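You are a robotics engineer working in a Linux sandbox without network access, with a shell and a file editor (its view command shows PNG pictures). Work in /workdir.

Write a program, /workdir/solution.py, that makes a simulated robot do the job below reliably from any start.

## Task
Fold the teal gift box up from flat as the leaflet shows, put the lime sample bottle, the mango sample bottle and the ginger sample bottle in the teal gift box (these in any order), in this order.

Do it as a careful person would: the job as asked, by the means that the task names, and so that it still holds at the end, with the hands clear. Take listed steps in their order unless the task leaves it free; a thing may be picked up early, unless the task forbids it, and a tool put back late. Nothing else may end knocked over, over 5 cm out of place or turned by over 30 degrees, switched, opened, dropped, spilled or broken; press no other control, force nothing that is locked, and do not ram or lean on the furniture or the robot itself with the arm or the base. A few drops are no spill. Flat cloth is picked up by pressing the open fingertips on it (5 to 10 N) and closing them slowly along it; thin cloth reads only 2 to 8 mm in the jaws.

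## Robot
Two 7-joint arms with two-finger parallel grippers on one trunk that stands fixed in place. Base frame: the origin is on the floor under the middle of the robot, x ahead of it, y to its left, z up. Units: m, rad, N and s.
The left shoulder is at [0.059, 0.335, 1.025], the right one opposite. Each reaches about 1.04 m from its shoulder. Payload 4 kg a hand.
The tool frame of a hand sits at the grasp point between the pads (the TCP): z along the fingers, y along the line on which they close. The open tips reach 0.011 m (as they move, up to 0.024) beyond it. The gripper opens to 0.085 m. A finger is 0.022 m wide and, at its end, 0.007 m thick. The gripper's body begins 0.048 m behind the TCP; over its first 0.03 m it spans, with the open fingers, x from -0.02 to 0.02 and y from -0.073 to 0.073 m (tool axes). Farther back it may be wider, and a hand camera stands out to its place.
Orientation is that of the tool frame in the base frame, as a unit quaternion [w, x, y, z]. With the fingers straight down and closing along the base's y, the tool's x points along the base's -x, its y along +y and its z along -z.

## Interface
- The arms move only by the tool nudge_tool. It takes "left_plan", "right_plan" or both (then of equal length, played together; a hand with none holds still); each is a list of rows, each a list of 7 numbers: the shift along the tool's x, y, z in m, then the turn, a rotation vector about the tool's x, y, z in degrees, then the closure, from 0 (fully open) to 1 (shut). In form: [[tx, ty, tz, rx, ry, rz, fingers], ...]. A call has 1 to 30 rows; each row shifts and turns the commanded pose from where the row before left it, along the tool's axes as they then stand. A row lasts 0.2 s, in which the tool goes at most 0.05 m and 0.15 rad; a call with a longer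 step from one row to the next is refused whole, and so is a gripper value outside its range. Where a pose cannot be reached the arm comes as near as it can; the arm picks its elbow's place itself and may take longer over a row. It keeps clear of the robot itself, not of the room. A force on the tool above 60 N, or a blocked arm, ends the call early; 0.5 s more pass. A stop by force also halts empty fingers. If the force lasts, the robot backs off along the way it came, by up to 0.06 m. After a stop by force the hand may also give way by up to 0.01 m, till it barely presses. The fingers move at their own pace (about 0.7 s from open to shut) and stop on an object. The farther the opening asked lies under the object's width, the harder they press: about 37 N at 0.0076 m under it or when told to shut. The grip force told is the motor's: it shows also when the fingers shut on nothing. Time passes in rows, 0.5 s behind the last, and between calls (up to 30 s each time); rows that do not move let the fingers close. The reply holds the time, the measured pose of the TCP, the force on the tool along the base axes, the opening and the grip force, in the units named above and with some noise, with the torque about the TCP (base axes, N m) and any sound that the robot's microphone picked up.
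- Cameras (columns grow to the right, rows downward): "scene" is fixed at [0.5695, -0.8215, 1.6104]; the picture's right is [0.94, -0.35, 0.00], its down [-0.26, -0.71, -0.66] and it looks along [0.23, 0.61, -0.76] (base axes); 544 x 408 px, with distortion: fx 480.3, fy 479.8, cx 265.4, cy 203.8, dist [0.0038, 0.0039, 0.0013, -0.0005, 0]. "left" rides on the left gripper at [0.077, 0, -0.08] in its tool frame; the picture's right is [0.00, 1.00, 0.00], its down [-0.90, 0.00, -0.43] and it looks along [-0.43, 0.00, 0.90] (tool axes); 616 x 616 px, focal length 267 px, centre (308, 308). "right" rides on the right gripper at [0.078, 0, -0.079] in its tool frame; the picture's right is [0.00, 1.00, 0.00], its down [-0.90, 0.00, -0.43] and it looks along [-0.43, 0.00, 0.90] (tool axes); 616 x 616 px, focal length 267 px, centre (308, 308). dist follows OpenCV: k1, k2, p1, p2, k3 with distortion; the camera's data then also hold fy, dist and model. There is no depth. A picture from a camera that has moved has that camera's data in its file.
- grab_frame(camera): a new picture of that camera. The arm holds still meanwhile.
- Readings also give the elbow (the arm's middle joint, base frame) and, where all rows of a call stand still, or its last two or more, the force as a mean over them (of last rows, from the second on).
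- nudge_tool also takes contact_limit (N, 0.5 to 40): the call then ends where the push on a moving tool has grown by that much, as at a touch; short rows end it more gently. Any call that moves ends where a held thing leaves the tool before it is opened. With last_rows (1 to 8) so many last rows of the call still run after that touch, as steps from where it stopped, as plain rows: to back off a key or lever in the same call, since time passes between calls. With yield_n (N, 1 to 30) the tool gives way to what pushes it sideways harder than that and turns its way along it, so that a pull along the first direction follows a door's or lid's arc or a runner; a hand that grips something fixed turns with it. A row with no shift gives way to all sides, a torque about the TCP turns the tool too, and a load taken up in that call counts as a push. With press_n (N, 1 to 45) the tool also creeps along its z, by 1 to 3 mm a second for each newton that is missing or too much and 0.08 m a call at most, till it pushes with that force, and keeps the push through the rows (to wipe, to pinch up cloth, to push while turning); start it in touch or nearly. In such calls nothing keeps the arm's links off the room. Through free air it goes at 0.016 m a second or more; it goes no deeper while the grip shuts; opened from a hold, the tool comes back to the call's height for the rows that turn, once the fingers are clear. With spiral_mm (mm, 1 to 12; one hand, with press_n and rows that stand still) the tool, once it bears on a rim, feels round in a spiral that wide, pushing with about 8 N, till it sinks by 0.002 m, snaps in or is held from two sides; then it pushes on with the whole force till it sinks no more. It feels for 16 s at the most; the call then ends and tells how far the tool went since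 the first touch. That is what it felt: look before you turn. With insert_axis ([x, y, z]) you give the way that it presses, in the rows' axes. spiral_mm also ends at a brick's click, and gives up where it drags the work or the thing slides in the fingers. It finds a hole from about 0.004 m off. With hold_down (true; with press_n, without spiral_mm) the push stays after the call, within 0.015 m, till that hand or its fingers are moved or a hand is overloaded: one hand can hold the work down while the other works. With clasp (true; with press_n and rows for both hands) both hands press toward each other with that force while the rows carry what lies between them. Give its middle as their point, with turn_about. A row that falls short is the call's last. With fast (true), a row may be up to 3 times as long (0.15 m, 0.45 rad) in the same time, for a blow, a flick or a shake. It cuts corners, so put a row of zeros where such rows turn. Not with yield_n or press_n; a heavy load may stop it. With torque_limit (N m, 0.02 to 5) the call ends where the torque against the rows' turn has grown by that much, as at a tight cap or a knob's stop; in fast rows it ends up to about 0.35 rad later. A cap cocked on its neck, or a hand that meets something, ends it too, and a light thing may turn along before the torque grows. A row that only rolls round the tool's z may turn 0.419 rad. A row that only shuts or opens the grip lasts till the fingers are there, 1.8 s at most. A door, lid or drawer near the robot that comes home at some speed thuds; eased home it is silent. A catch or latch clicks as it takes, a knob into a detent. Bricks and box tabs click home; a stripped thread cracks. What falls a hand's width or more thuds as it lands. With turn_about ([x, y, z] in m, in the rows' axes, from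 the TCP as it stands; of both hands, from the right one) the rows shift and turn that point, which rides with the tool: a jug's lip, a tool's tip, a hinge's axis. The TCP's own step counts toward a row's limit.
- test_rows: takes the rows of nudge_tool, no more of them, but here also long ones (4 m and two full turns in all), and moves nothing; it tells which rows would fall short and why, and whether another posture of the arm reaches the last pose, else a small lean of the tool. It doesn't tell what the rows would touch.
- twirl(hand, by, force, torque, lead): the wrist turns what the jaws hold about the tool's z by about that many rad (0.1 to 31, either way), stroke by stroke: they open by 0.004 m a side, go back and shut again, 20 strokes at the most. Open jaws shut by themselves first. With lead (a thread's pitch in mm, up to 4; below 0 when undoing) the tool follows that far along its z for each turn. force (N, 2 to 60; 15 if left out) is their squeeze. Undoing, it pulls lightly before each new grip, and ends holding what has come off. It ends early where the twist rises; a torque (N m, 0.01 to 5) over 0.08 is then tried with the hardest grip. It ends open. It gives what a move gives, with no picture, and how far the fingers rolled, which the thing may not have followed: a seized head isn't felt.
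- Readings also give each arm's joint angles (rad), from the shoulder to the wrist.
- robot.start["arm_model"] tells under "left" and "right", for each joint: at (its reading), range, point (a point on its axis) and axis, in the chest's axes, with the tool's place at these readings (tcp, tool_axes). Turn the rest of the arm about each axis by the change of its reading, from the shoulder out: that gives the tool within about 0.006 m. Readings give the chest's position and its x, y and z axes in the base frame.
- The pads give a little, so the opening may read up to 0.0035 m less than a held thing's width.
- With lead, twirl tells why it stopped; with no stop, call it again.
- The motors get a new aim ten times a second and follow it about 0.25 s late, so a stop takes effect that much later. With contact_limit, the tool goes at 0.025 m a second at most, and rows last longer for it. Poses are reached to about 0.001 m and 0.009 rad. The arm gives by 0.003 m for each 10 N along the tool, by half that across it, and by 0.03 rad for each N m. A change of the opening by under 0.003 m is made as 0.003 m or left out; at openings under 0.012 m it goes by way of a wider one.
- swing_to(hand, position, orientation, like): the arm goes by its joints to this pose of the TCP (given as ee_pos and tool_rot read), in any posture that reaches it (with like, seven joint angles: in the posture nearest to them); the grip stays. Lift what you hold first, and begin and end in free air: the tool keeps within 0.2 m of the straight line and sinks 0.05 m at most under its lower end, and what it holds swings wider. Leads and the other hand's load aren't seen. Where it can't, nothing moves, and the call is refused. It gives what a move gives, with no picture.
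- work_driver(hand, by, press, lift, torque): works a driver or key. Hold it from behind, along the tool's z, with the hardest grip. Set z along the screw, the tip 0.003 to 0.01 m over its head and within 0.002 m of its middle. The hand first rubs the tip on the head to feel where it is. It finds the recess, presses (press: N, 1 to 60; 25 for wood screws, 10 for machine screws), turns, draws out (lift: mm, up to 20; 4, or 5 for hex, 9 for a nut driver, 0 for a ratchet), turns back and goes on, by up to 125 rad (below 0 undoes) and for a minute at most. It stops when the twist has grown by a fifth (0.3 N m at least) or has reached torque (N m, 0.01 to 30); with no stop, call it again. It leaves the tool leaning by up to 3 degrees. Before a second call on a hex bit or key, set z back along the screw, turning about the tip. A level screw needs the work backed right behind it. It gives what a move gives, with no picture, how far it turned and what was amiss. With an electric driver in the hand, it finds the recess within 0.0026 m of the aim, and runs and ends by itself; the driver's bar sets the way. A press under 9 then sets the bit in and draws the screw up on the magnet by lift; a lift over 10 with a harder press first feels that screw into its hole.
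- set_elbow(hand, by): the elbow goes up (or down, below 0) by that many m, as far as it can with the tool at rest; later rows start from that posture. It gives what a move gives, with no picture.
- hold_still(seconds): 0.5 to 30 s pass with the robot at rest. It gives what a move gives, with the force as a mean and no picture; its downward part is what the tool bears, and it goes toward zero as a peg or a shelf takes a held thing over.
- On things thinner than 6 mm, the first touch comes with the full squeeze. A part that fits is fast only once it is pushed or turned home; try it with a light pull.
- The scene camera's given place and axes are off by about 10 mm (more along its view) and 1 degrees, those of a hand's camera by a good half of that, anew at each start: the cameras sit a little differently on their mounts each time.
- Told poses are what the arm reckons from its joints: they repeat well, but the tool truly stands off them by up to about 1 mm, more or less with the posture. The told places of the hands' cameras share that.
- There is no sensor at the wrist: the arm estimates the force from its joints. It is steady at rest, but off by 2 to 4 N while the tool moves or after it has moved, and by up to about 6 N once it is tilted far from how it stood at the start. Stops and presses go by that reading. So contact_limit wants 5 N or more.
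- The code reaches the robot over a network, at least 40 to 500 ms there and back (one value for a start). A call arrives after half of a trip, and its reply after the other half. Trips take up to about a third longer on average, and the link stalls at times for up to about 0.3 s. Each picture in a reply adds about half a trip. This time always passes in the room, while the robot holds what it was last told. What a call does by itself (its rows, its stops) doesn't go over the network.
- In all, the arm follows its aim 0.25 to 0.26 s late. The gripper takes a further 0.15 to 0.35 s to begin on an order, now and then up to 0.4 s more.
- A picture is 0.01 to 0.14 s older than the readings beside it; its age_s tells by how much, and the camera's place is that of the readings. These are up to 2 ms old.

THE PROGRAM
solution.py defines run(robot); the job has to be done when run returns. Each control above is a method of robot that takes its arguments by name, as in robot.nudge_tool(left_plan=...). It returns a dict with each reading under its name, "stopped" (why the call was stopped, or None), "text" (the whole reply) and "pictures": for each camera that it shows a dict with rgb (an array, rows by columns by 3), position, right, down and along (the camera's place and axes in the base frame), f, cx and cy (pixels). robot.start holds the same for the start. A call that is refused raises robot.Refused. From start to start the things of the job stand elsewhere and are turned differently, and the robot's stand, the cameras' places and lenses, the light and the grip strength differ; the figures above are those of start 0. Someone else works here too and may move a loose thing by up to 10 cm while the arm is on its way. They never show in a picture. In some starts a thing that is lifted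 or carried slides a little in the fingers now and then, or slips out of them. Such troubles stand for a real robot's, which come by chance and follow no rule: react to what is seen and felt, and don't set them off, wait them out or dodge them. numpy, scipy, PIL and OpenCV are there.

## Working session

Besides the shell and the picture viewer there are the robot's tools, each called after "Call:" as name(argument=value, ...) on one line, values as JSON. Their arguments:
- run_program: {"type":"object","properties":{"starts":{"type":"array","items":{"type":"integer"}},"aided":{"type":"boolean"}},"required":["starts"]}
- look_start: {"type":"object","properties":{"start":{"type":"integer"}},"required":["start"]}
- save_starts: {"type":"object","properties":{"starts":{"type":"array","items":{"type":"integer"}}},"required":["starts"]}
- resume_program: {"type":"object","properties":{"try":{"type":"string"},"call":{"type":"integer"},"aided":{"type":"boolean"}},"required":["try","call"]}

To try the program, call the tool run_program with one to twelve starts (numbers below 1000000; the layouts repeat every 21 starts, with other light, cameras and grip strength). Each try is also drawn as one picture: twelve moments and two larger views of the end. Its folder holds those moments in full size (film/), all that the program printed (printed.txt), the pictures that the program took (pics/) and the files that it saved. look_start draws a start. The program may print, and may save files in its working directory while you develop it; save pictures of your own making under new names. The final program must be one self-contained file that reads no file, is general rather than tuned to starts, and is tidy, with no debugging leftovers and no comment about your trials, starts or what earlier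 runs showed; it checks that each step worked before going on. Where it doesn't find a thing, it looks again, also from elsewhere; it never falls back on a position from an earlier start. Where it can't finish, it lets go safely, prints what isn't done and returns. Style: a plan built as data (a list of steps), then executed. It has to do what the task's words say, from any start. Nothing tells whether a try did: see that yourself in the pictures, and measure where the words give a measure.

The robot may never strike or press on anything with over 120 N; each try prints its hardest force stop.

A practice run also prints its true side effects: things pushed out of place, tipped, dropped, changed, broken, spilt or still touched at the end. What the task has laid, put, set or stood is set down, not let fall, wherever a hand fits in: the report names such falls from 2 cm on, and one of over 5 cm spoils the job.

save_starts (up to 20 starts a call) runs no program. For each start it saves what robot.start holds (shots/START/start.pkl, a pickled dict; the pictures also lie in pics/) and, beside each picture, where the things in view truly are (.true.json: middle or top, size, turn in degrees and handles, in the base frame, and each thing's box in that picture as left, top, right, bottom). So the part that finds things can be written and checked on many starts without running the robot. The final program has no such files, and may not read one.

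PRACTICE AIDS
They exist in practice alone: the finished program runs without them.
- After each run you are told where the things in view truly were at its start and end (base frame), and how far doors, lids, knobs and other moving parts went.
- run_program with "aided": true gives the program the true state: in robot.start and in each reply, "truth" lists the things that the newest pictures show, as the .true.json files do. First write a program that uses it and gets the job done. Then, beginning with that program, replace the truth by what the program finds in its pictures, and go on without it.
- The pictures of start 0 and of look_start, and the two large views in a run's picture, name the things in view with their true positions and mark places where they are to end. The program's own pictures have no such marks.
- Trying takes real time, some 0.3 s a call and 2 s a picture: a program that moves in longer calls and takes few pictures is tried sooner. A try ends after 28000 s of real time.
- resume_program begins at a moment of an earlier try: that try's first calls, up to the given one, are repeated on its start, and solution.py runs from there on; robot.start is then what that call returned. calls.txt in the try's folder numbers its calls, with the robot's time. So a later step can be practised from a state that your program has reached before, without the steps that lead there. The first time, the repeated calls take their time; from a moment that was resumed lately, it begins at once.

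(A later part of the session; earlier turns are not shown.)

```bash
cd /workdir && cat mk && cat lg && wc -l src/*.py && cat src/a_base.py src/b_arm.py src/c_box.py
```

```text
#!/bin/bash
cd /workdir; cat src/[a-f]_*.py > final.py; if [ "$1" = final ]; then cp final.py solution.py; else cat final.py src/dev.py "$@" > solution.py; fi; python3 -m py_compile solution.py && wc -l solution.py
#!/bin/bash
cd /workdir; d=$(ls -d runs/*|tail -1); date +%T; echo $d; sed -E "s/the commanded pose is now the measured one//" $d/log.txt | cut -c1-${1:-330}; tail -5 $d/printed.txt
   81 src/a_base.py
  136 src/b_arm.py
  158 src/c_box.py
  246 src/d_vision.py
   99 src/dev.py
  512 src/e_job.py
   62 src/f_plan.py
   14 src/x_collect.py
 1308 total
"""Fold the teal gift box up from its flat blank and stand the three sample bottles in it.

The right hand shifts, turns and holds the box; the left hand folds whatever hangs over the
board's front edge. Lengths are in metres and angles in degrees. In the box's own frame X runs
across it, away from the robot, and Y along it, toward the end that is being worked on.
"""
from collections import namedtuple
from itertools import product

import cv2
import numpy as np
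from scipy.optimize import least_squares
from scipy.spatial.transform import Rotation

UP = np.array([0.0, 0.0, 1.0])
DOWN = np.diag([-1.0, 1.0, -1.0])

FULL_OPENING = 0.085
PAD_HALF_WIDTH = 0.011
PAD_THICKNESS = 0.007
WRIST_BEHIND_TCP = 0.31
CAMERA_IN_TOOL = np.array([0.077, 0.0, -0.08])

Pose = namedtuple("Pose", "p R opening")


class Trouble(Exception):
    """A step could not be done."""


# ---------------------------------------------------------------- geometry

def vec(*values):
    return np.array(values, float)


def rot(axis, angle):
    return Rotation.from_euler(axis, angle, degrees=True).as_matrix()


def cos(angle):
    return np.cos(np.radians(angle))


def sin(angle):
    return np.sin(np.radians(angle))


def wrap(angle, period=360):
    return (angle + period / 2) % period - period / 2


def bearing(v):
    return np.degrees(np.arctan2(v[1], v[0]))


def attitude(heading, lean=0.0, roll=180.0):
    """Fingers down, leaning back from the heading; at roll 180 the camera rides ahead."""
    return rot("z", heading) @ rot("y", -lean) @ rot("z", roll) @ DOWN


def tip_length(opening):
    """How far the fingertips reach beyond the TCP."""
    return np.sqrt(0.0575 ** 2 - (opening / 2 - 0.0055) ** 2) - 0.033


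def tips_at(point, R, opening=0.0, x=0.0, y=0.0):
    """The pose that puts the spot (x, y) of the fingertips' plane on the point."""
    return Pose(point - R @ vec(x, y, tip_length(opening)), R, opening)


def tips_against(point, normal, R, opening=0.0):
    """The pose in which the shut tips, or the open +y tip, rest on a face over the point."""
    y = opening / 2 + PAD_THICKNESS / 2 if opening else 0.0
    half = PAD_THICKNESS / 2 if opening else PAD_THICKNESS
    depth = abs(R[:, 0] @ normal) * PAD_HALF_WIDTH + abs(R[:, 1] @ normal) * half
    return tips_at(point + normal * depth, R, opening, y=y)


def shifted(pose, by, opening=None):
    return Pose(pose.p + by, pose.R, pose.opening if opening is None else opening)


# ---------------------------------------------------------------- arms

class Arm:
    """One arm, moved by absolute poses."""

    def __init__(self, robot, hand):
        self.robot, self.hand, self.reply = robot, hand, robot.start
        self.side = 1 if hand == "left" else -1
        chest = vec(*robot.start["chest position"])
        self.shoulder = chest + robot.start["arm_model"][hand]["point"][1]
        self.aim = self.measured()
        self.mount = np.zeros(6)
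        self.clicks = 0

    def measured(self):
        w, x, y, z = self.reply[self.hand + "_tool_rot"]
        return Pose(vec(*self.reply[self.hand + "_ee_pos"]),
                    Rotation.from_quat([x, y, z, w]).as_matrix(), self.opening())

    def opening(self):
        return self.reply[self.hand + "_gripper_width"]

    def holds_bottle(self):
        return self.aim.opening == 0 and 0.02 < self.opening() < 0.045

    def force(self):
        return vec(*self.reply[self.hand + "_force"])

    def take(self, reply):
        self.reply = reply
        self.clicks += sum(line.count("click") for line in reply["text"].splitlines() if "heard" in line)

    def resync(self):
        """Take the measured pose as the commanded one."""
        self.aim = self.measured()._replace(opening=self.aim.opening)

    def wrist(self, pose):
        return pose.p - pose.R[:, 2] * WRIST_BEHIND_TCP - self.shoulder

    def posture(self, pose):
        """Joint angles, roughly, that reach the pose with the elbow up and the wrist unflipped."""
        wrist = self.wrist(pose)
        upper, fore, span = 0.421, 0.314, np.linalg.norm(wrist)
        elbow = np.arccos(np.clip((span ** 2 - upper ** 2 - fore ** 2) / (2 * upper * fore), -1, 1))
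        pitch = np.arccos(wrist[2] / span) - np.arctan2(fore * np.sin(elbow), upper + fore * np.cos(elbow))
        local = rot("z", -bearing(wrist)) @ pose.R
        bend = np.arctan2(local[0, 2], local[2, 2]) % (2 * np.pi) - pitch - elbow
        roll = np.arctan2(local[1, 0], -local[1, 1])
        return [-self.side * np.radians(bearing(wrist)), pitch, 0.0, elbow, 0.0, bend, -self.side * roll]

    def reaches(self, pose):
        return 0.29 < np.linalg.norm(self.wrist(pose)) < 0.715 and abs(self.posture(pose)[6]) < 2.7

    def swing(self, pose):
        """Go through free air to the pose, in a known posture."""
        x, y, z, w = Rotation.from_matrix(pose.R).as_quat().tolist()
        self.take(self.robot.swing_to(hand=self.hand, position=pose.p.tolist(), orientation=[w, x, y, z],
                                      like=[float(q) for q in self.posture(pose)]))
        self.aim = pose._replace(opening=self.aim.opening)
        if self.reply["stopped"]:
            self.resync()
            raise Trouble(f"the {self.hand} arm was stopped: {self.reply['stopped']}")

    def path(self, poses, step):
        path, last = [], self.aim
        for pose in poses:
            turn = Rotation.from_matrix(last.R.T @ pose.R).as_rotvec()
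            count = max(1, int(np.ceil(max(np.linalg.norm(pose.p - last.p) / step, np.linalg.norm(turn) / 0.13))))
            for k in np.arange(1, count + 1) / count:
                path.append(Pose(last.p + (pose.p - last.p) * k,
                                 last.R @ Rotation.from_rotvec(turn * k).as_matrix(), pose.opening))
            last = pose
        return path

    def attempt(self, *poses, step=0.04, **options):
        """Go straight from pose to pose; returns why the move was stopped, or None."""
        path = self.path(poses, step)
        for first in range(0, len(path), 30):
            rows = []
            for pose in path[first:first + 30]:
                turn = Rotation.from_matrix(self.aim.R.T @ pose.R).as_rotvec(degrees=True)
                closure = np.clip(1 - pose.opening / FULL_OPENING, 0, 1)
                rows.append([float(v) for v in (*self.aim.R.T @ (pose.p - self.aim.p), *turn, closure)])
                self.aim = pose
            self.take(self.robot.nudge_tool(**{self.hand + "_plan": rows}, **options))
            stopped = self.reply["stopped"] or ("out of reach" if "out of reach" in self.reply["text"] else None)
            if stopped:
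                self.resync()
                return stopped
        return None

    def move(self, *poses, **options):
        stopped = self.attempt(*poses, **options)
        if stopped:
            raise Trouble(f"the {self.hand} arm was stopped: {stopped}")

    def trace(self, *poses, step=0.04, **options):
        """A move that goes on when card merely slides out from between the fingers."""
        path = self.path(poses, step)
        while path:
            stopped = self.attempt(*path, **options)
            if not stopped:
                return
            if "left the tool" not in stopped:
                raise Trouble(f"the {self.hand} arm was stopped: {stopped}")
            path = path[1 + int(np.argmin([np.linalg.norm(pose.p - self.aim.p) for pose in path])):]

    def grip(self, opening):
        self.attempt(self.aim._replace(opening=opening))

    def rise(self, by):
        """Go straight up; this also ends a press."""
        self.resync()
        self.trace(shifted(self.aim, UP * 0.015), shifted(self.aim, UP * by), step=0.025)
        self.resync()

    def park(self):
        pose = Pose(self.shoulder + vec(0.38, -0.02 * self.side, -0.03), attitude(0), self.aim.opening)
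        if np.linalg.norm(pose.p - self.aim.p) > 0.01:
            self.swing(pose)

    def view(self, target, distance, lean=0, roll=180, heading=None):
        """A picture of the target, clear of the fingers; leans further where the reach needs it."""
        toward = bearing(target - self.shoulder)
        for R in [attitude(toward if heading is None else heading, lean, roll)] + [
                attitude(toward, lean + more, roll) for more in (10, 20, 30, 40)]:
            pose = Pose(target - R @ (distance * vec(-sin(7), 0, cos(7)) + CAMERA_IN_TOOL), R, self.aim.opening)
            if self.reaches(pose):
                self.swing(pose)
                return self.picture()
        raise Trouble(f"the {self.hand} arm cannot get a view of its work")

    def picture(self):
        return Picture(self.robot.grab_frame(camera=self.hand)["pictures"][self.hand], self.mount)


# ---------------------------------------------------------------- the things

CARD = 0.003
HALF_WIDTH, HALF_LENGTH, WALL_HEIGHT = 0.0615, 0.1134, 0.048
WALL_HALF_LENGTH, RIM_WIDTH = 0.110, 0.0066

BASE_SHAPE = [(-HALF_WIDTH, -HALF_LENGTH), (-HALF_WIDTH, HALF_LENGTH),
              (HALF_WIDTH, HALF_LENGTH), (HALF_WIDTH, -HALF_LENGTH)]
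WALL_SHAPE = [(0, -WALL_HALF_LENGTH), (0, WALL_HALF_LENGTH),
              (WALL_HEIGHT, WALL_HALF_LENGTH), (WALL_HEIGHT, -WALL_HALF_LENGTH)]
EAR_SHAPE = [(0, 0.004), (0, 0.0458), (0.0313, 0.044), (0.0573, 0.0308), (0.0573, 0.0084), (0.0525, 0.004)]
END_SHAPES = {"outer": (WALL_HEIGHT, 0.063, 0.063), "rim": (RIM_WIDTH, 0.0588, 0.0585),
              "inner": (0.046, 0.0585, 0.056)}


class Panel(namedtuple("Panel", "origin out across normal")):
    """A piece of card: `out` runs away from its crease, `normal` is what faced up in the blank."""

    def at(self, out, across=0.0, above=0.0):
        return self.origin + out * self.out + across * self.across + above * self.normal

    def folded(self, angle):
        return self._replace(out=self.out * cos(angle) + self.normal * sin(angle),
                             normal=self.normal * cos(angle) - self.out * sin(angle))


class Placed:
    """Level axes for something with a centre and a yaw."""

    @property
    def X(self):
        return vec(cos(self.yaw), sin(self.yaw), 0)

    @property
    def Y(self):
        return vec(-sin(self.yaw), cos(self.yaw), 0)

    def at(self, x, y=0.0, z=0.0):
        return self.centre + x * self.X + y * self.Y + z * UP

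    def local(self, point):
        return (point - self.centre) @ self.X, (point - self.centre) @ self.Y


class Bench(Placed, namedtuple("Bench", "centre yaw")):
    """A place on the board's front edge, with X pointing onto the board."""


class Box(Placed, namedtuple("Box", "centre yaw folds")):
    """The middle of the box's underside, its turn, and each crease's angle.

    Creases are named (part, side, end), with -1 or 1 along X and Y, and 0 where it doesn't apply.
    """

    def with_folds(self, folds):
        return self._replace(folds={**self.folds, **folds})

    def panels(self):
        """Each piece of card with its outline, by the name of its crease."""
        base = Panel(self.centre + UP * CARD / 2, self.X, self.Y, UP)
        panels = {"base": (base, BASE_SHAPE)}
        for side in (-1, 1):
            name = ("wall", side, 0)
            wall = Panel(base.at(side * HALF_WIDTH), side * self.X, self.Y, UP).folded(self.folds.get(name, 0))
            panels[name] = (wall, WALL_SHAPE)
            for end in (-1, 1):
                name = ("ear", side, end)
                ear = Panel(wall.at(0, end * WALL_HALF_LENGTH), end * self.Y, wall.out, wall.normal)
                panels[name] = (ear.folded(self.folds.get(name, 0)), EAR_SHAPE)
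        for end in (-1, 1):
            panel = Panel(base.at(0, end * HALF_LENGTH), end * self.Y, self.X, UP)
            for part, (length, near, far) in END_SHAPES.items():
                name = (part, 0, end)
                panel = panel.folded(self.folds.get(name, 0))
                panels[name] = (panel, [(0, -near), (0, near), (length, far), (length, -far)])
                panel = panel._replace(origin=panel.at(length))
        return panels

    def unfolded(self, name):
        """The named piece as it lies with its own crease flat."""
        return self.with_folds({name: 0}).panels()[name][0]

    def faces(self, eye):
        """The corners of each piece's face that is turned toward the eye."""
        faces = []
        for panel, shape in self.panels().values():
            above = np.sign((eye - panel.origin) @ panel.normal) * CARD / 2
            faces.append(panel.at(0, 0, above) + np.array(shape) @ np.array([panel.out, panel.across]))
        return faces

    def posts(self):
        """The finished box's walls as upright posts: rows of x, y, radius and top."""
        spots = [(side * HALF_WIDTH, y) for side in (-1, 1) for y in np.linspace(-0.11, 0.11, 31)]
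        spots += [(x, end * 0.108) for end in (-1, 1) for x in np.linspace(-0.06, 0.06, 17)]
        return [vec(*self.at(x, y)[:2], 0.004, self.centre[2] + 0.052) for x, y in spots]

    def contains(self, bottle):
        x, y = self.local(bottle.centre)
        return abs(x) < HALF_WIDTH - 0.01 and abs(y) < HALF_LENGTH - 0.015

    def screens(self, eye, point):
        """The faces that may hide the point from the eye."""
        return [face for (panel, _), face in zip(self.panels().values(), self.faces(eye))
                if ((eye - panel.origin) @ panel.normal) * ((point - panel.origin) @ panel.normal) < 0]


BOTTLE_RADIUS, BOTTLE_MIDDLE, BOTTLE_HEIGHT = 0.02, 0.044, 0.091
BOTTLE_PROFILE = [(0.002, 0.02), (0.058, 0.02), (BOTTLE_HEIGHT, 0.0125)]


class Bottle(namedtuple("Bottle", "centre yaw tilt")):
    """A bottle's middle; its cap is tilted from upright toward the yaw."""

    @property
    def axes(self):
        return rot("z", self.yaw) @ rot("y", self.tilt)

    def faces(self, eye):
        around = np.arange(0, 360, 20)
        rings = [np.stack([radius * cos(around), radius * sin(around), 0 * around + height - BOTTLE_MIDDLE], 1)
                 for height, radius in BOTTLE_PROFILE]
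        return [self.centre + np.concatenate(rings) @ self.axes.T]

    def posts(self):
        spots = [(self.centre + self.axes[:, 2] * along, radius)
                 for along, radius in ((-0.03, 0.02), (0.004, 0.02), (0.034, 0.013))]
        return [vec(*spot[:2], radius, spot[2] + radius) for spot, radius in spots]

    def toward(self, other, share):
        return Bottle(self.centre + share * (other.centre - self.centre),
                      self.yaw + share * wrap(other.yaw - self.yaw), self.tilt + share * (other.tilt - self.tilt))

    def hand(self, grip, opening=0.0):
        """The pose of a hand on the bottle; the grip is the hand's attitude in the bottle's axes."""
        R = self.axes @ grip
        return Pose(self.centre - R[:, 2] * 0.009, R, opening)


def clearance(points, posts):
    """The least gap between the points and the posts."""
    if not len(posts):
        return np.inf
    posts = np.asarray(posts)
    beside = np.linalg.norm(points[:, None, :2] - posts[:, :2], axis=2) - posts[:, 2]
    above = points[:, None, 2] - posts[:, 3]
    return np.where(above > 0, np.hypot(np.maximum(beside, 0), above), beside).min()


def hand_points(pose):
    """Points on the outside of the fingers, the knuckles, the gripper's body and its camera."""
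    tip, finger, knuckle = tip_length(pose.opening), pose.opening / 2 + 0.0115, pose.opening * 0.53 + 0.028
    sections = [(0.011, finger, tip), (0.011, finger, tip - 0.025), (0.016, knuckle, tip - 0.046),
                (0.02, knuckle, tip - 0.066), (0.02, 0.06, -0.08), (0.053, 0.045, -0.08), (0.053, 0.045, -0.12)]
    local = [(i * x, j * y, z) for x, y, z in sections for i in (-1, 0, 1) for j in (-1, -0.5, 0, 0.5, 1)]
    local += [(x, y, z) for x, z in ((0.06, -0.075), (0.1, -0.065), (0.115, -0.1)) for y in (-0.045, 0, 0.045)]
    return pose.p + np.array(local) @ pose.R.T
```

```bash
cd /workdir && cat src/d_vision.py src/f_plan.py src/dev.py; cat r.py; cat dv.py
```

```text
# ---------------------------------------------------------------- pictures

class Picture:
    """A picture with its camera's place; `mount` corrects the place (shift, turn, in camera axes)."""

    def __init__(self, data, mount=np.zeros(6)):
        self.data = data
        self.rgb = cv2.GaussianBlur(data["rgb"].astype(np.float32), (0, 0), 0.7)
        self.remount(mount)

    def remount(self, mount):
        told = np.array([self.data["right"], self.data["down"], self.data["along"]]).T
        self.eye = self.data["position"] + told @ mount[:3]
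        self.axes = told @ Rotation.from_rotvec(mount[3:]).as_matrix()

    def project(self, points):
        local = (points - self.eye) @ self.axes
        flat = local[..., :2] / np.maximum(local[..., 2:], 0.01)
        return flat * self.data["f"] + (self.data["cx"] - 0.5, self.data["cy"] - 0.5)

    def sample(self, image, pixels):
        """The image's values at the pixels (rows, columns, 2); zero outside it."""
        pixels = pixels.astype(np.float32)
        return cv2.remap(image, pixels[..., 0], pixels[..., 1], cv2.INTER_LINEAR)

    def on_level(self, pixels, z):
        """Where the pixels' rays meet the height z."""
        flat = (pixels - (self.data["cx"] - 0.5, self.data["cy"] - 0.5)) / self.data["f"]
        rays = np.concatenate([flat, np.ones_like(flat[..., :1])], -1) @ self.axes.T
        return self.eye + rays * (z - self.eye[2]) / np.minimum(rays[..., 2:], -0.05)

    def fill(self, outlines):
        mask = np.zeros(self.rgb.shape[:2], np.uint8)
        for outline in outlines:
            cv2.fillPoly(mask, [np.round(outline * 16).astype(np.int32)], 1, shift=4)
        return mask

    def shade(self, faces):
        return self.fill([cv2.convexHull(self.project(face).astype(np.float32)) for face in faces])

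    def silhouette(self, thing, screen=None):
        """Where the thing shows in the picture, less what the screen (a box) hides of it."""
        mask = self.shade(thing.faces(self.eye))
        return mask & ~self.shade(screen.screens(self.eye, thing.centre)) if screen else mask

    def blobs(self, mask, convex=False):
        """The mask's patches with their holes filled, largest first."""
        mask = cv2.morphologyEx(mask.astype(np.uint8), cv2.MORPH_OPEN, np.ones((3, 3)))
        mask = cv2.morphologyEx(mask, cv2.MORPH_CLOSE, np.ones((7, 7)))
        outlines = sorted(cv2.findContours(mask, cv2.RETR_EXTERNAL, cv2.CHAIN_APPROX_SIMPLE)[0],
                          key=cv2.contourArea, reverse=True)
        return [self.fill([cv2.convexHull(outline) if convex else outline])
                for outline in outlines[:5] if cv2.contourArea(outline) > 120]

    def spread(self, blob, z):
        """The middle, direction and area of a blob laid on the height z."""
        outline = max(cv2.findContours(blob, cv2.RETR_EXTERNAL, cv2.CHAIN_APPROX_SIMPLE)[0], key=cv2.contourArea)
        m = cv2.moments(self.on_level(outline[:, 0], z)[:, :2].astype(np.float32) * 1000)
        area = max(m["m00"], 1e-6)
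        return (vec(m["m10"] / area / 1000, m["m01"] / area / 1000, z),
                bearing([m["mu20"] - m["mu02"], 2 * m["mu11"]]) / 2, area)


def tealness(rgb):
    red, green, blue = np.moveaxis(rgb, -1, 0)
    return (np.minimum(green, blue) - red) / (np.maximum(green, blue) + 10)


TEAL = 0.15
BOTTLE_COLOURS = {
    "lime": lambda r, g, b: (g > 0.98 * r + 2) & (b < 0.6 * g),
    "mango": lambda r, g, b: (g - b > 0.33 * r + 5) & (g < 0.92 * r),
    "ginger": lambda r, g, b: (g < 0.6 * r - 2) & (b > 0.42 * g),
}


def overlap(one, other):
    return np.count_nonzero(one & other) / max(np.count_nonzero(one | other), 1)


def align(picture, blob, thing, turning=True, screen=None):
    """Slide and turn the thing's model onto a blob; returns it and how well the two overlap."""
    middle, direction, _ = picture.spread(blob, thing.centre[2])
    thing = thing._replace(centre=middle)
    for _ in range(3):
        own = picture.silhouette(thing, screen)
        if not own.any():
            return thing, 0.0
        own_middle, own_direction, _ = picture.spread(own, middle[2])
        thing = thing._replace(centre=thing.centre + middle - own_middle,
                               yaw=thing.yaw + turning * wrap(direction - own_direction, 180))
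    return thing, overlap(picture.silhouette(thing, screen), blob)


def find_blank(picture):
    """The flat blank's rough place, with its distance judged by its size; None if not in view."""
    for blob in picture.blobs(tealness(picture.rgb) > TEAL):
        box = Box(picture.eye - UP * 0.35, 0.0, {})
        for _ in range(3):
            box, fit = align(picture, blob, box)
            if fit:
                areas = [picture.spread(mask, box.centre[2])[2] for mask in (picture.silhouette(box), blob)]
                box = box._replace(centre=picture.eye + (box.centre - picture.eye) * np.sqrt(areas[0] / areas[1]))
        if fit > 0.8 and picture.eye[2] - box.centre[2] < 0.7:
            return box
    return None


def find_box(picture, guesses):
    """The box's place and creases, starting from the guess that fits best, and how well it fits.

    Creases given as exactly flat or square are taken as they are.
    """
    blobs = picture.blobs(tealness(picture.rgb) > TEAL)
    if not blobs:
        return guesses[0], 0.0
    box, _ = max((align(picture, blobs[0], guess) for guess in guesses), key=lambda fit: fit[1])
    free = [name for name, angle in box.folds.items() if angle not in (0, 90) and name[0] != "ear"]
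    start = vec(*box.centre[:2] * 1000, box.yaw, *[box.folds[name] for name in free])

    def placed(values):
        moved = box._replace(centre=vec(*values[:2] / 1000, box.centre[2]), yaw=values[2])
        return moved.with_folds(dict(zip(free, values[3:])))

    values = start
    for reach in (16, 8, 4):
        pairs = find_edges(picture, placed(values), reach)
        values = least_squares(lambda v: np.append(edge_errors(picture, placed(v), pairs), (v - start)[3:] / 12),
                               values, loss="soft_l1", f_scale=reach / 8, ftol=1e-4, max_nfev=15).x
    return placed(values), overlap(picture.silhouette(placed(values)), blobs[0])


def ear_angle(picture, box, ear):
    """A folded-in ear's angle, from its bare top edge amid the teal; None if there is none."""
    angles = np.arange(40, 136)
    flat = box.unfolded(ear)
    along = np.linspace(0.012, 0.055, 20)
    heights = np.interp(along, *zip(*EAR_SHAPE[1:4]))
    lines = np.array([[[flat.folded(angle).at(*spot, beside) for spot in zip(along, heights)]
                       for angle in angles] for beside in (-0.004, 0.0, 0.004)])
    left, middle, right = (tealness(picture.sample(picture.rgb, picture.project(line))) for line in lines)
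    depth = np.median(np.minimum(left, right) - middle, axis=1)
    return float(angles[depth.argmax()]) if depth.max() > 0.08 else None


def find_board_edge(picture, box):
    """The board's front edge before the flat blank, where the wood gives way to the white table."""
    inward = np.arange(-0.28, -0.05, 0.001)
    lanes = np.linspace(-0.2, 0.2, 41)
    rgb = picture.sample(picture.rgb, picture.project(box.centre + vec(1, 0, 0) * inward[:, None]
                                                      + vec(0, 1, 0) * lanes[:, None, None]))
    warmth = (rgb[..., 0] - rgb[..., 2]) / (rgb[..., 0] + 10)
    rise = (warmth[:, 4:] - warmth[:, :-4]) * (warmth[:, 4:] > 0.2) * (np.abs(warmth[:, :-4]) < 0.18)
    rise *= rgb[:, :-4].min(-1) > 10
    seen = rise.max(1) > 0.12
    if seen.sum() < 15:
        return None
    found = inward[2:-2][rise.argmax(1)][seen]
    fit = least_squares(lambda v: v[0] + v[1] * lanes[seen] - found, [np.median(found), 0.0],
                        loss="cauchy", f_scale=0.001)
    if (np.abs(fit.fun) < 0.002).sum() < 15:
        return None
    return Bench(box.centre + vec(fit.x[0], 0, 0), -np.degrees(np.arctan(fit.x[1])))


def bottle_blobs(picture, name):
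    return picture.blobs(BOTTLE_COLOURS[name](*np.moveaxis(picture.rgb, -1, 0)), convex=True)


def match(picture, blobs, bottle, box=None):
    outline = picture.silhouette(bottle, box)
    return max((overlap(outline, blob) for blob in blobs), default=0.0)


def find_bottle(pictures, name, box, plausible):
    """The named bottle, standing or lying in or beside the box, that best fits all views; and how well."""
    views = [(picture, bottle_blobs(picture, name)) for picture in pictures]
    shapes = [Bottle(box.at(0, 0, BOTTLE_MIDDLE), 0.0, 0.0)]
    shapes += [Bottle(box.at(0, 0, BOTTLE_RADIUS), yaw, 90.0) for yaw in (0, 90, 180, 270)]
    guesses = [align(picture, blob, shape, shape.tilt > 0, box)[0]
               for picture, blobs in views for blob in blobs for shape in shapes]
    fits = [(bottle, np.mean([match(*view, bottle, box) for view in views]) - 0.05 * (bottle.tilt > 0))
            for bottle in filter(plausible, guesses)]
    return max(fits, key=lambda fit: fit[1], default=(None, 0.0))


def find_edges(picture, box, reach):
    """Pair spots on the box's expected outline with the nearest edge of teal in the picture.

    Returns the spots as weights on the box's corners, the edges' pixels and their outward normals.
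    """
    faces = [picture.project(face) for face in box.faces(picture.eye)]
    corners, weights, normals, first = np.concatenate(faces), [], [], 0
    for name, face in zip(box.panels(), faces):
        raised_ear = name[0] == "ear" and box.folds.get(("wall", name[1], 0))
        for a in range(0 if raised_ear else len(face)):
            b = (a + 1) % len(face)
            along = face[b] - face[a]
            length = np.linalg.norm(along)
            normal = vec(along[1], -along[0]) / (length + 1e-9)
            for k in np.arange(3, min(length, 900) - 2, 4) / length:
                weights.append(np.zeros(len(corners)))
                weights[-1][[first + a, first + b]] = 1 - k, k
                normals.append(normal * np.sign(normal @ (face[a] - face.mean(0))))
        first += len(face)
    weights, normals = np.array(weights), np.array(normals)
    offsets = np.arange(-reach - 3, reach + 3.1, 0.5)
    pixels = (weights @ corners)[:, None] + normals[:, None] * offsets[:, None]
    free = picture.sample(picture.fill(faces), pixels)[:, (offsets > 1.5) & (offsets < 7)].max(1) < 0.5
    rgb = picture.sample(picture.rgb, pixels)
    teal, level = tealness(rgb) > TEAL, rgb @ vec(-1, 0.5, 0.5)
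    drop = level[:, 4:-8] + level[:, 5:-7] - level[:, 7:-5] - level[:, 8:-4]
    drop *= teal[:, :-12] & ~teal[:, 12:] & (rgb[:, 12:].max(-1) > 0)
    best = (drop / (1 + np.abs(offsets[6:-6]) / reach)).argmax(1)
    peak = np.maximum(drop, 0) ** 2 * (np.abs(np.arange(drop.shape[1]) - best[:, None]) <= 3)
    found = free & (peak.sum(1) > 0)
    edges = weights @ corners + normals * (peak @ offsets[6:-6] / (peak.sum(1) + 1e-9))[:, None]
    return weights[found], edges[found], normals[found]


def edge_errors(picture, box, pairs):
    weights, edges, normals = pairs
    corners = picture.project(np.concatenate(box.faces(picture.eye)))
    return ((weights @ corners - edges) * normals).sum(1)


def calibrate(pictures, box):
    """Find the camera's true mount and the flat blank's place from several views of it."""
    def apply(values):
        for picture in pictures:
            picture.remount(values[4:])
        return box._replace(centre=values[:3], yaw=np.degrees(values[3]))

    def errors(values):
        placed = apply(values)
        return np.concatenate([edge_errors(picture, placed, pair) for picture, pair in zip(pictures, pairs)]
                              + [values[4:] / 0.03])

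    values = vec(*box.centre, np.radians(box.yaw), *np.zeros(6))
    for reach in (30, 15, 6, 3):
        placed = apply(values)
        pairs = [find_edges(picture, placed, reach) for picture in pictures]
        values = least_squares(errors, values, loss="cauchy", f_scale=reach / 6, x_scale=0.001).x
    return apply(values), values[4:], errors(values)


# ---------------------------------------------------------------- the plan

Action = namedtuple("Action", "do measure is_done attempts")
Step = namedtuple("Step", "what action arguments")

SURVEY = Action(Job.survey, Job.measure_blank, Job.surveyed, 3)
MOVE_BOX = Action(Job.move_box, Job.measure_place, Job.box_is_at, 6)
FOLD_WALL = Action(Job.fold_wall, Job.measure_wall, Job.wall_stands, 4)
FOLD_EARS = Action(Job.fold_ears, Job.measure_ears, Job.ears_are_in, 4)
CLOSE_END = Action(Job.close_end, Job.measure_end, Job.end_is_locked, 6)
STOW = Action(Job.stow, Job.measure_contents, Job.holds, 8)

PLAN = [
    Step("find the blank, the board's edge and the bottles", SURVEY, ()),
    Step("draw the blank to the board's edge", MOVE_BOX, (WALL_STATION, 0)),
    Step("fold up the first long wall", FOLD_WALL, (-1,)),
    Step("turn the second long wall to the edge", MOVE_BOX, (WALL_STATION, 180)),
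    Step("fold up the second long wall", FOLD_WALL, (1,)),
    Step("turn the first end over the edge", MOVE_BOX, (END_STATION, 210)),
    Step("fold in the first end's ears", FOLD_EARS, (-1,)),
    Step("roll the first end over its ears and lock it", CLOSE_END, (-1,)),
    Step("turn the second end over the edge", MOVE_BOX, (END_STATION, 30)),
    Step("fold in the second end's ears", FOLD_EARS, (1,)),
    Step("roll the second end over its ears and lock it", CLOSE_END, (1,)),
    Step("set the box back on the board", MOVE_BOX, (RESTING, 0)),
    Step("put the first bottle in the box", STOW, (1,)),
    Step("put the second bottle in the box", STOW, (2,)),
    Step("put the third bottle in the box", STOW, (3,)),
]


def carry_out(job, step, refused):
    """Act and measure till the step's check holds."""
    for _ in range(step.action.attempts):
        if step.action.is_done(job, *step.arguments):
            return
        try:
            step.action.do(job, *step.arguments)
        except (Trouble, refused) as trouble:
            print(f"{step.what}: {trouble}")
            job.let_go()
        step.action.measure(job, *step.arguments)
    if not step.action.is_done(job, *step.arguments):
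        raise Trouble("no attempt succeeded")


def run(robot):
    job, steps = Job(robot), list(PLAN)
    try:
        while steps:
            carry_out(job, steps[0], robot.Refused)
            steps.pop(0)
        print("The box is folded and holds the three bottles.")
    except (Trouble, robot.Refused) as trouble:
        print(f"Stopped ({trouble}). Not done: " + "; ".join(step.what for step in steps))
    try:
        job.let_go()
        job.stand_clear()
    except (Trouble, robot.Refused) as trouble:
        print(f"The arms could not be parked: {trouble}")


# ---- dev logging proxy
import pickle, time
SHORT={'front wall':'F','back wall':'B','right front ear':'rfe','right back ear':'rbe','left front ear':'lfe','left back ear':'lbe','right outer wall':'rO','right wall top':'rT','right inner wall':'rI','left outer wall':'lO','left wall top':'lT','left inner wall':'lI'}
_F=open('log.txt','w'); _print=print
def print(*a):
    _F.write('   >> '+' '.join(str(x) for x in a)+'\n'); _F.flush(); _print(*a)
class Spy:
    def __init__(s,robot):
        s.seen={}; s._r=robot; s.start=robot.start; s.Refused=robot.Refused; s.n=0; s.T={}; s.shots=[]; s.see(robot.start); s.last=''
        for c,p in robot.start.get('pictures',{}).items(): s.shots.append((0,c,p,dict(s.T)))
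    def see(s,r):
        t=r.get('truth'); s.now={}
        for x in ((t['things'] if isinstance(t,dict) else t) if t else []): s.T[x['name']]=x; s.now[x['name']]=x
    def tr(s):
        o=[]; b=s.now.get('teal gift box')
        if b: o.append(f"({b['centre'][0]*1e3:.0f},{b['centre'][1]*1e3:.0f},{b['centre'][2]*1e3:.0f},y{b['yaw']+90:.0f},t{b['tilt']})")
        for k,v in SHORT.items():
            x=s.now.get('teal gift box '+k)
            if x: o.append(f"{v}={x['now']:.0f}")
        for k in('lime','mango','ginger'):
            x=s.now.get(k+' sample bottle')
            if x: o.append(f"{k[0]}({x['centre'][0]*1e3:.0f},{x['centre'][1]*1e3:.0f},{x['centre'][2]*1e3:.0f},t{x.get('tilt')})")
        out=[]
        for x in o:
            k=x.split('=')[0] if '=' in x else x.split('(')[0]
            if s.seen.get(k,k+'=0')!=x: out.append(x)
            s.seen[k]=x
        return ' '.join(out)
    def __getattr__(s,name):
        f=getattr(s._r,name)
        def g(**k):
            import sys
            fr=sys._getframe(1); who=[]
            while fr and len(who)<1:
                if fr.f_code.co_name not in('attempt','trace','rise','park','view','move','swing','grip','picture','go','<lambda>','<listcomp>'): who.append(f'{fr.f_code.co_name}:{fr.f_lineno}')
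                fr=fr.f_back
            try: r=f(**k)
            except s.Refused as e:
                _F.write(f'REFUSED {who} {name} {e}\n'); _F.flush(); raise
            s.n+=1; s.see(r)
            if name=='grab_frame':
                s.shots.append((s.n,k['camera'],r['pictures'][k['camera']],dict(s.T)))
                _F.write(f"[{s.n}] pic {k['camera']} {who[0]} | {s.tr()}\n"); _F.flush(); return r
            if name=='test_rows': _F.write(f"[{s.n}] test {r['text'][:200]}\n"); return r
            h=k.get('hand') or ('left' if 'left_plan' in k else 'right')
            ex=' '.join(l for l in r['text'].split('\n') if not l.startswith(('time_s','left_','right_','chest','left joints','right joints')))
            import re; ex=re.sub(r'stops so far: \d+|stopped in |\((left|right) hand\)','',ex); ex=ex.replace("the force on the tool changed by as much as was asked; the commanded pose now lies on the row's line, as far along as the tool got",'touch').replace('the commanded pose is now the measured one','')
            p=r[h+'_ee_pos']
            _F.write(f"[{s.n}] {r['time_s']:.0f} {who[0]} {name[:2]} {h[0].upper()}({p[0]*1e3:.0f},{p[1]*1e3:.0f},{p[2]*1e3:.0f}) F({','.join(f'{x:.0f}' for x in r[h+'_force'])}) w{r[h+'_gripper_width']*1e3:.1f}"+(f" q({' '.join(f'{x:.1f}' for x in r[h+'_joint angles'])})" if name=='swing_to' else '')+f" {ex[:200]} | {s.tr()}\n"); _F.flush()
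            return r
        return g
def _note(*a): _F.write('   .. '+' '.join(str(x) for x in a)+'\n'); _F.flush()
_fb=find_box
def find_box(p,g):
    b,f=_fb(p,g); _note('box',np.round(b.centre*1e3,1),round(float(b.yaw),1),'fit',round(f,3),' '.join(f"{k[0][0]}{k[1]:+d}{k[2]:+d}={v:.0f}".replace('+1','+').replace('-1','-',2 if k[1]*k[2]>0 and k[1]<0 else int(min(k[1:])<0)).replace('+0','') for k,v in b.folds.items())); return b,f
_fbo=find_bottle
def find_bottle(p,n,l,pl):
    b,f=_fbo(p,n,l,pl)
    if b: _note(n,np.round(b.centre*1e3),b.tilt,round(f,2))
    return b,f
_ea=ear_angle
def ear_angle(p,b,e):
    a=_ea(p,b,e); _note(e,a); return a
_cal=calibrate
def calibrate(p,b):
    r=_cal(p,b); _note('cal',np.round(r[0].centre*1e3,1),round(r[0].yaw,2),len(r[2]),round(np.mean(abs(r[2])<1),3)); return r
_co=carry_out
def carry_out(job,step,refused):
    import copy
    if RESUME and not _STATES:
        n,what,st=[x for x in pickle.load(open(f'/workdir/runs/{RESUME[0]}/states.pkl','rb')) if x[0]==RESUME[1]][-1]
        if what!=step.what and not (FROM and FROM in step.what): return True
        job.box=Box(*st['box']); job.bench=Bench(*st['bench']); job.stowed=st['stowed']; job.settled=set(job.stowed)
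        job.bottles={k:Bottle(*v) for k,v in st['bottles'].items()}; job.left.mount,job.right.mount=st['mounts']; job.left.robot.n=n
        for arm in (job.left,job.right):
            if arm.opening()<0.004: arm.aim=arm.aim._replace(opening=0.0)
        HOOK(job)
    _F.write(f'== {job.left.robot.n} {step.what}\n')
    _STATES.append((job.left.robot.n,step.what,dict(box=job.box and tuple(copy.deepcopy(job.box)),bench=job.bench and tuple(job.bench),stowed=set(job.stowed),bottles={k:tuple(v) for k,v in job.bottles.items()},mounts=(job.left.mount,job.right.mount))))
    pickle.dump(_STATES,open('states.pkl','wb'))
    if STOP and STOP in step.what: raise _Stop
    return _co(job,step,refused)
_STATES=[]; RESUME=None; STOP=None; FROM=None
class _Stop(Exception): pass
def HOOK(job): pass
_run=run
def run(robot):
    spy=Spy(robot)
    try: _run(spy)
    except _Stop: pass
    finally: pickle.dump(spy.shots,open('shots.pkl','wb'))
_pt=Job.plan_transfer
def _plan(self,name):
    t=time.time(); w=_pt(self,name)
    if w: _note('way',name,w.arm.hand,'lean',round(np.degrees(np.arccos(-w.grip[2,2]))),'yaws',round(w.start.yaw),round(w.end.yaw),'tilt',w.start.tilt,'to',np.round(np.array(self.box.local(w.end.centre))*1e3),round(time.time()-t,1),'s')
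    return w
Job.plan_transfer=_plan
PLAN[1:12]=[Step("drag", MOVE_BOX, (RESTING, 0))]
import pickle,numpy as np,cv2,time,glob,json
from PIL import Image
np.set_printoptions(precision=2,suppress=True,linewidth=200)
for f in sorted(glob.glob('/workdir/src/[a-h]_*.py')): exec(compile(open(f).read(),f,'exec'))
def overlay(p,box,extra=()):
    im=(255*(p.data['rgb']/255.)**0.65).astype(np.uint8).copy()
    im=cv2.resize(im,None,fx=2,fy=2,interpolation=cv2.INTER_CUBIC)
    if box is not None:
        for f in box.faces(p.eye): cv2.polylines(im,[np.round((p.project(f)*2+0.5)*16).astype(np.int32)],True,(255,0,255),1,cv2.LINE_AA,4)
    for e in extra: cv2.circle(im,tuple(np.round(e*2+0.5).astype(int).tolist()),1,(255,255,0),-1)
    return im
def save(ims,cols,sc,rows=None,name='v/a.png'):
    ims=[i[:rows] if rows else i for i in ims]
    h=max(i.shape[0] for i in ims); w=max(i.shape[1] for i in ims)
    W=np.zeros((h*((len(ims)+cols-1)//cols),w*cols,3),np.uint8)
    for k,i in enumerate(ims): W[k//cols*h:k//cols*h+i.shape[0],k%cols*w:k%cols*w+i.shape[1]]=i
    Image.fromarray(cv2.resize(W,None,fx=sc,fy=sc,interpolation=cv2.INTER_AREA)).save(name)
```

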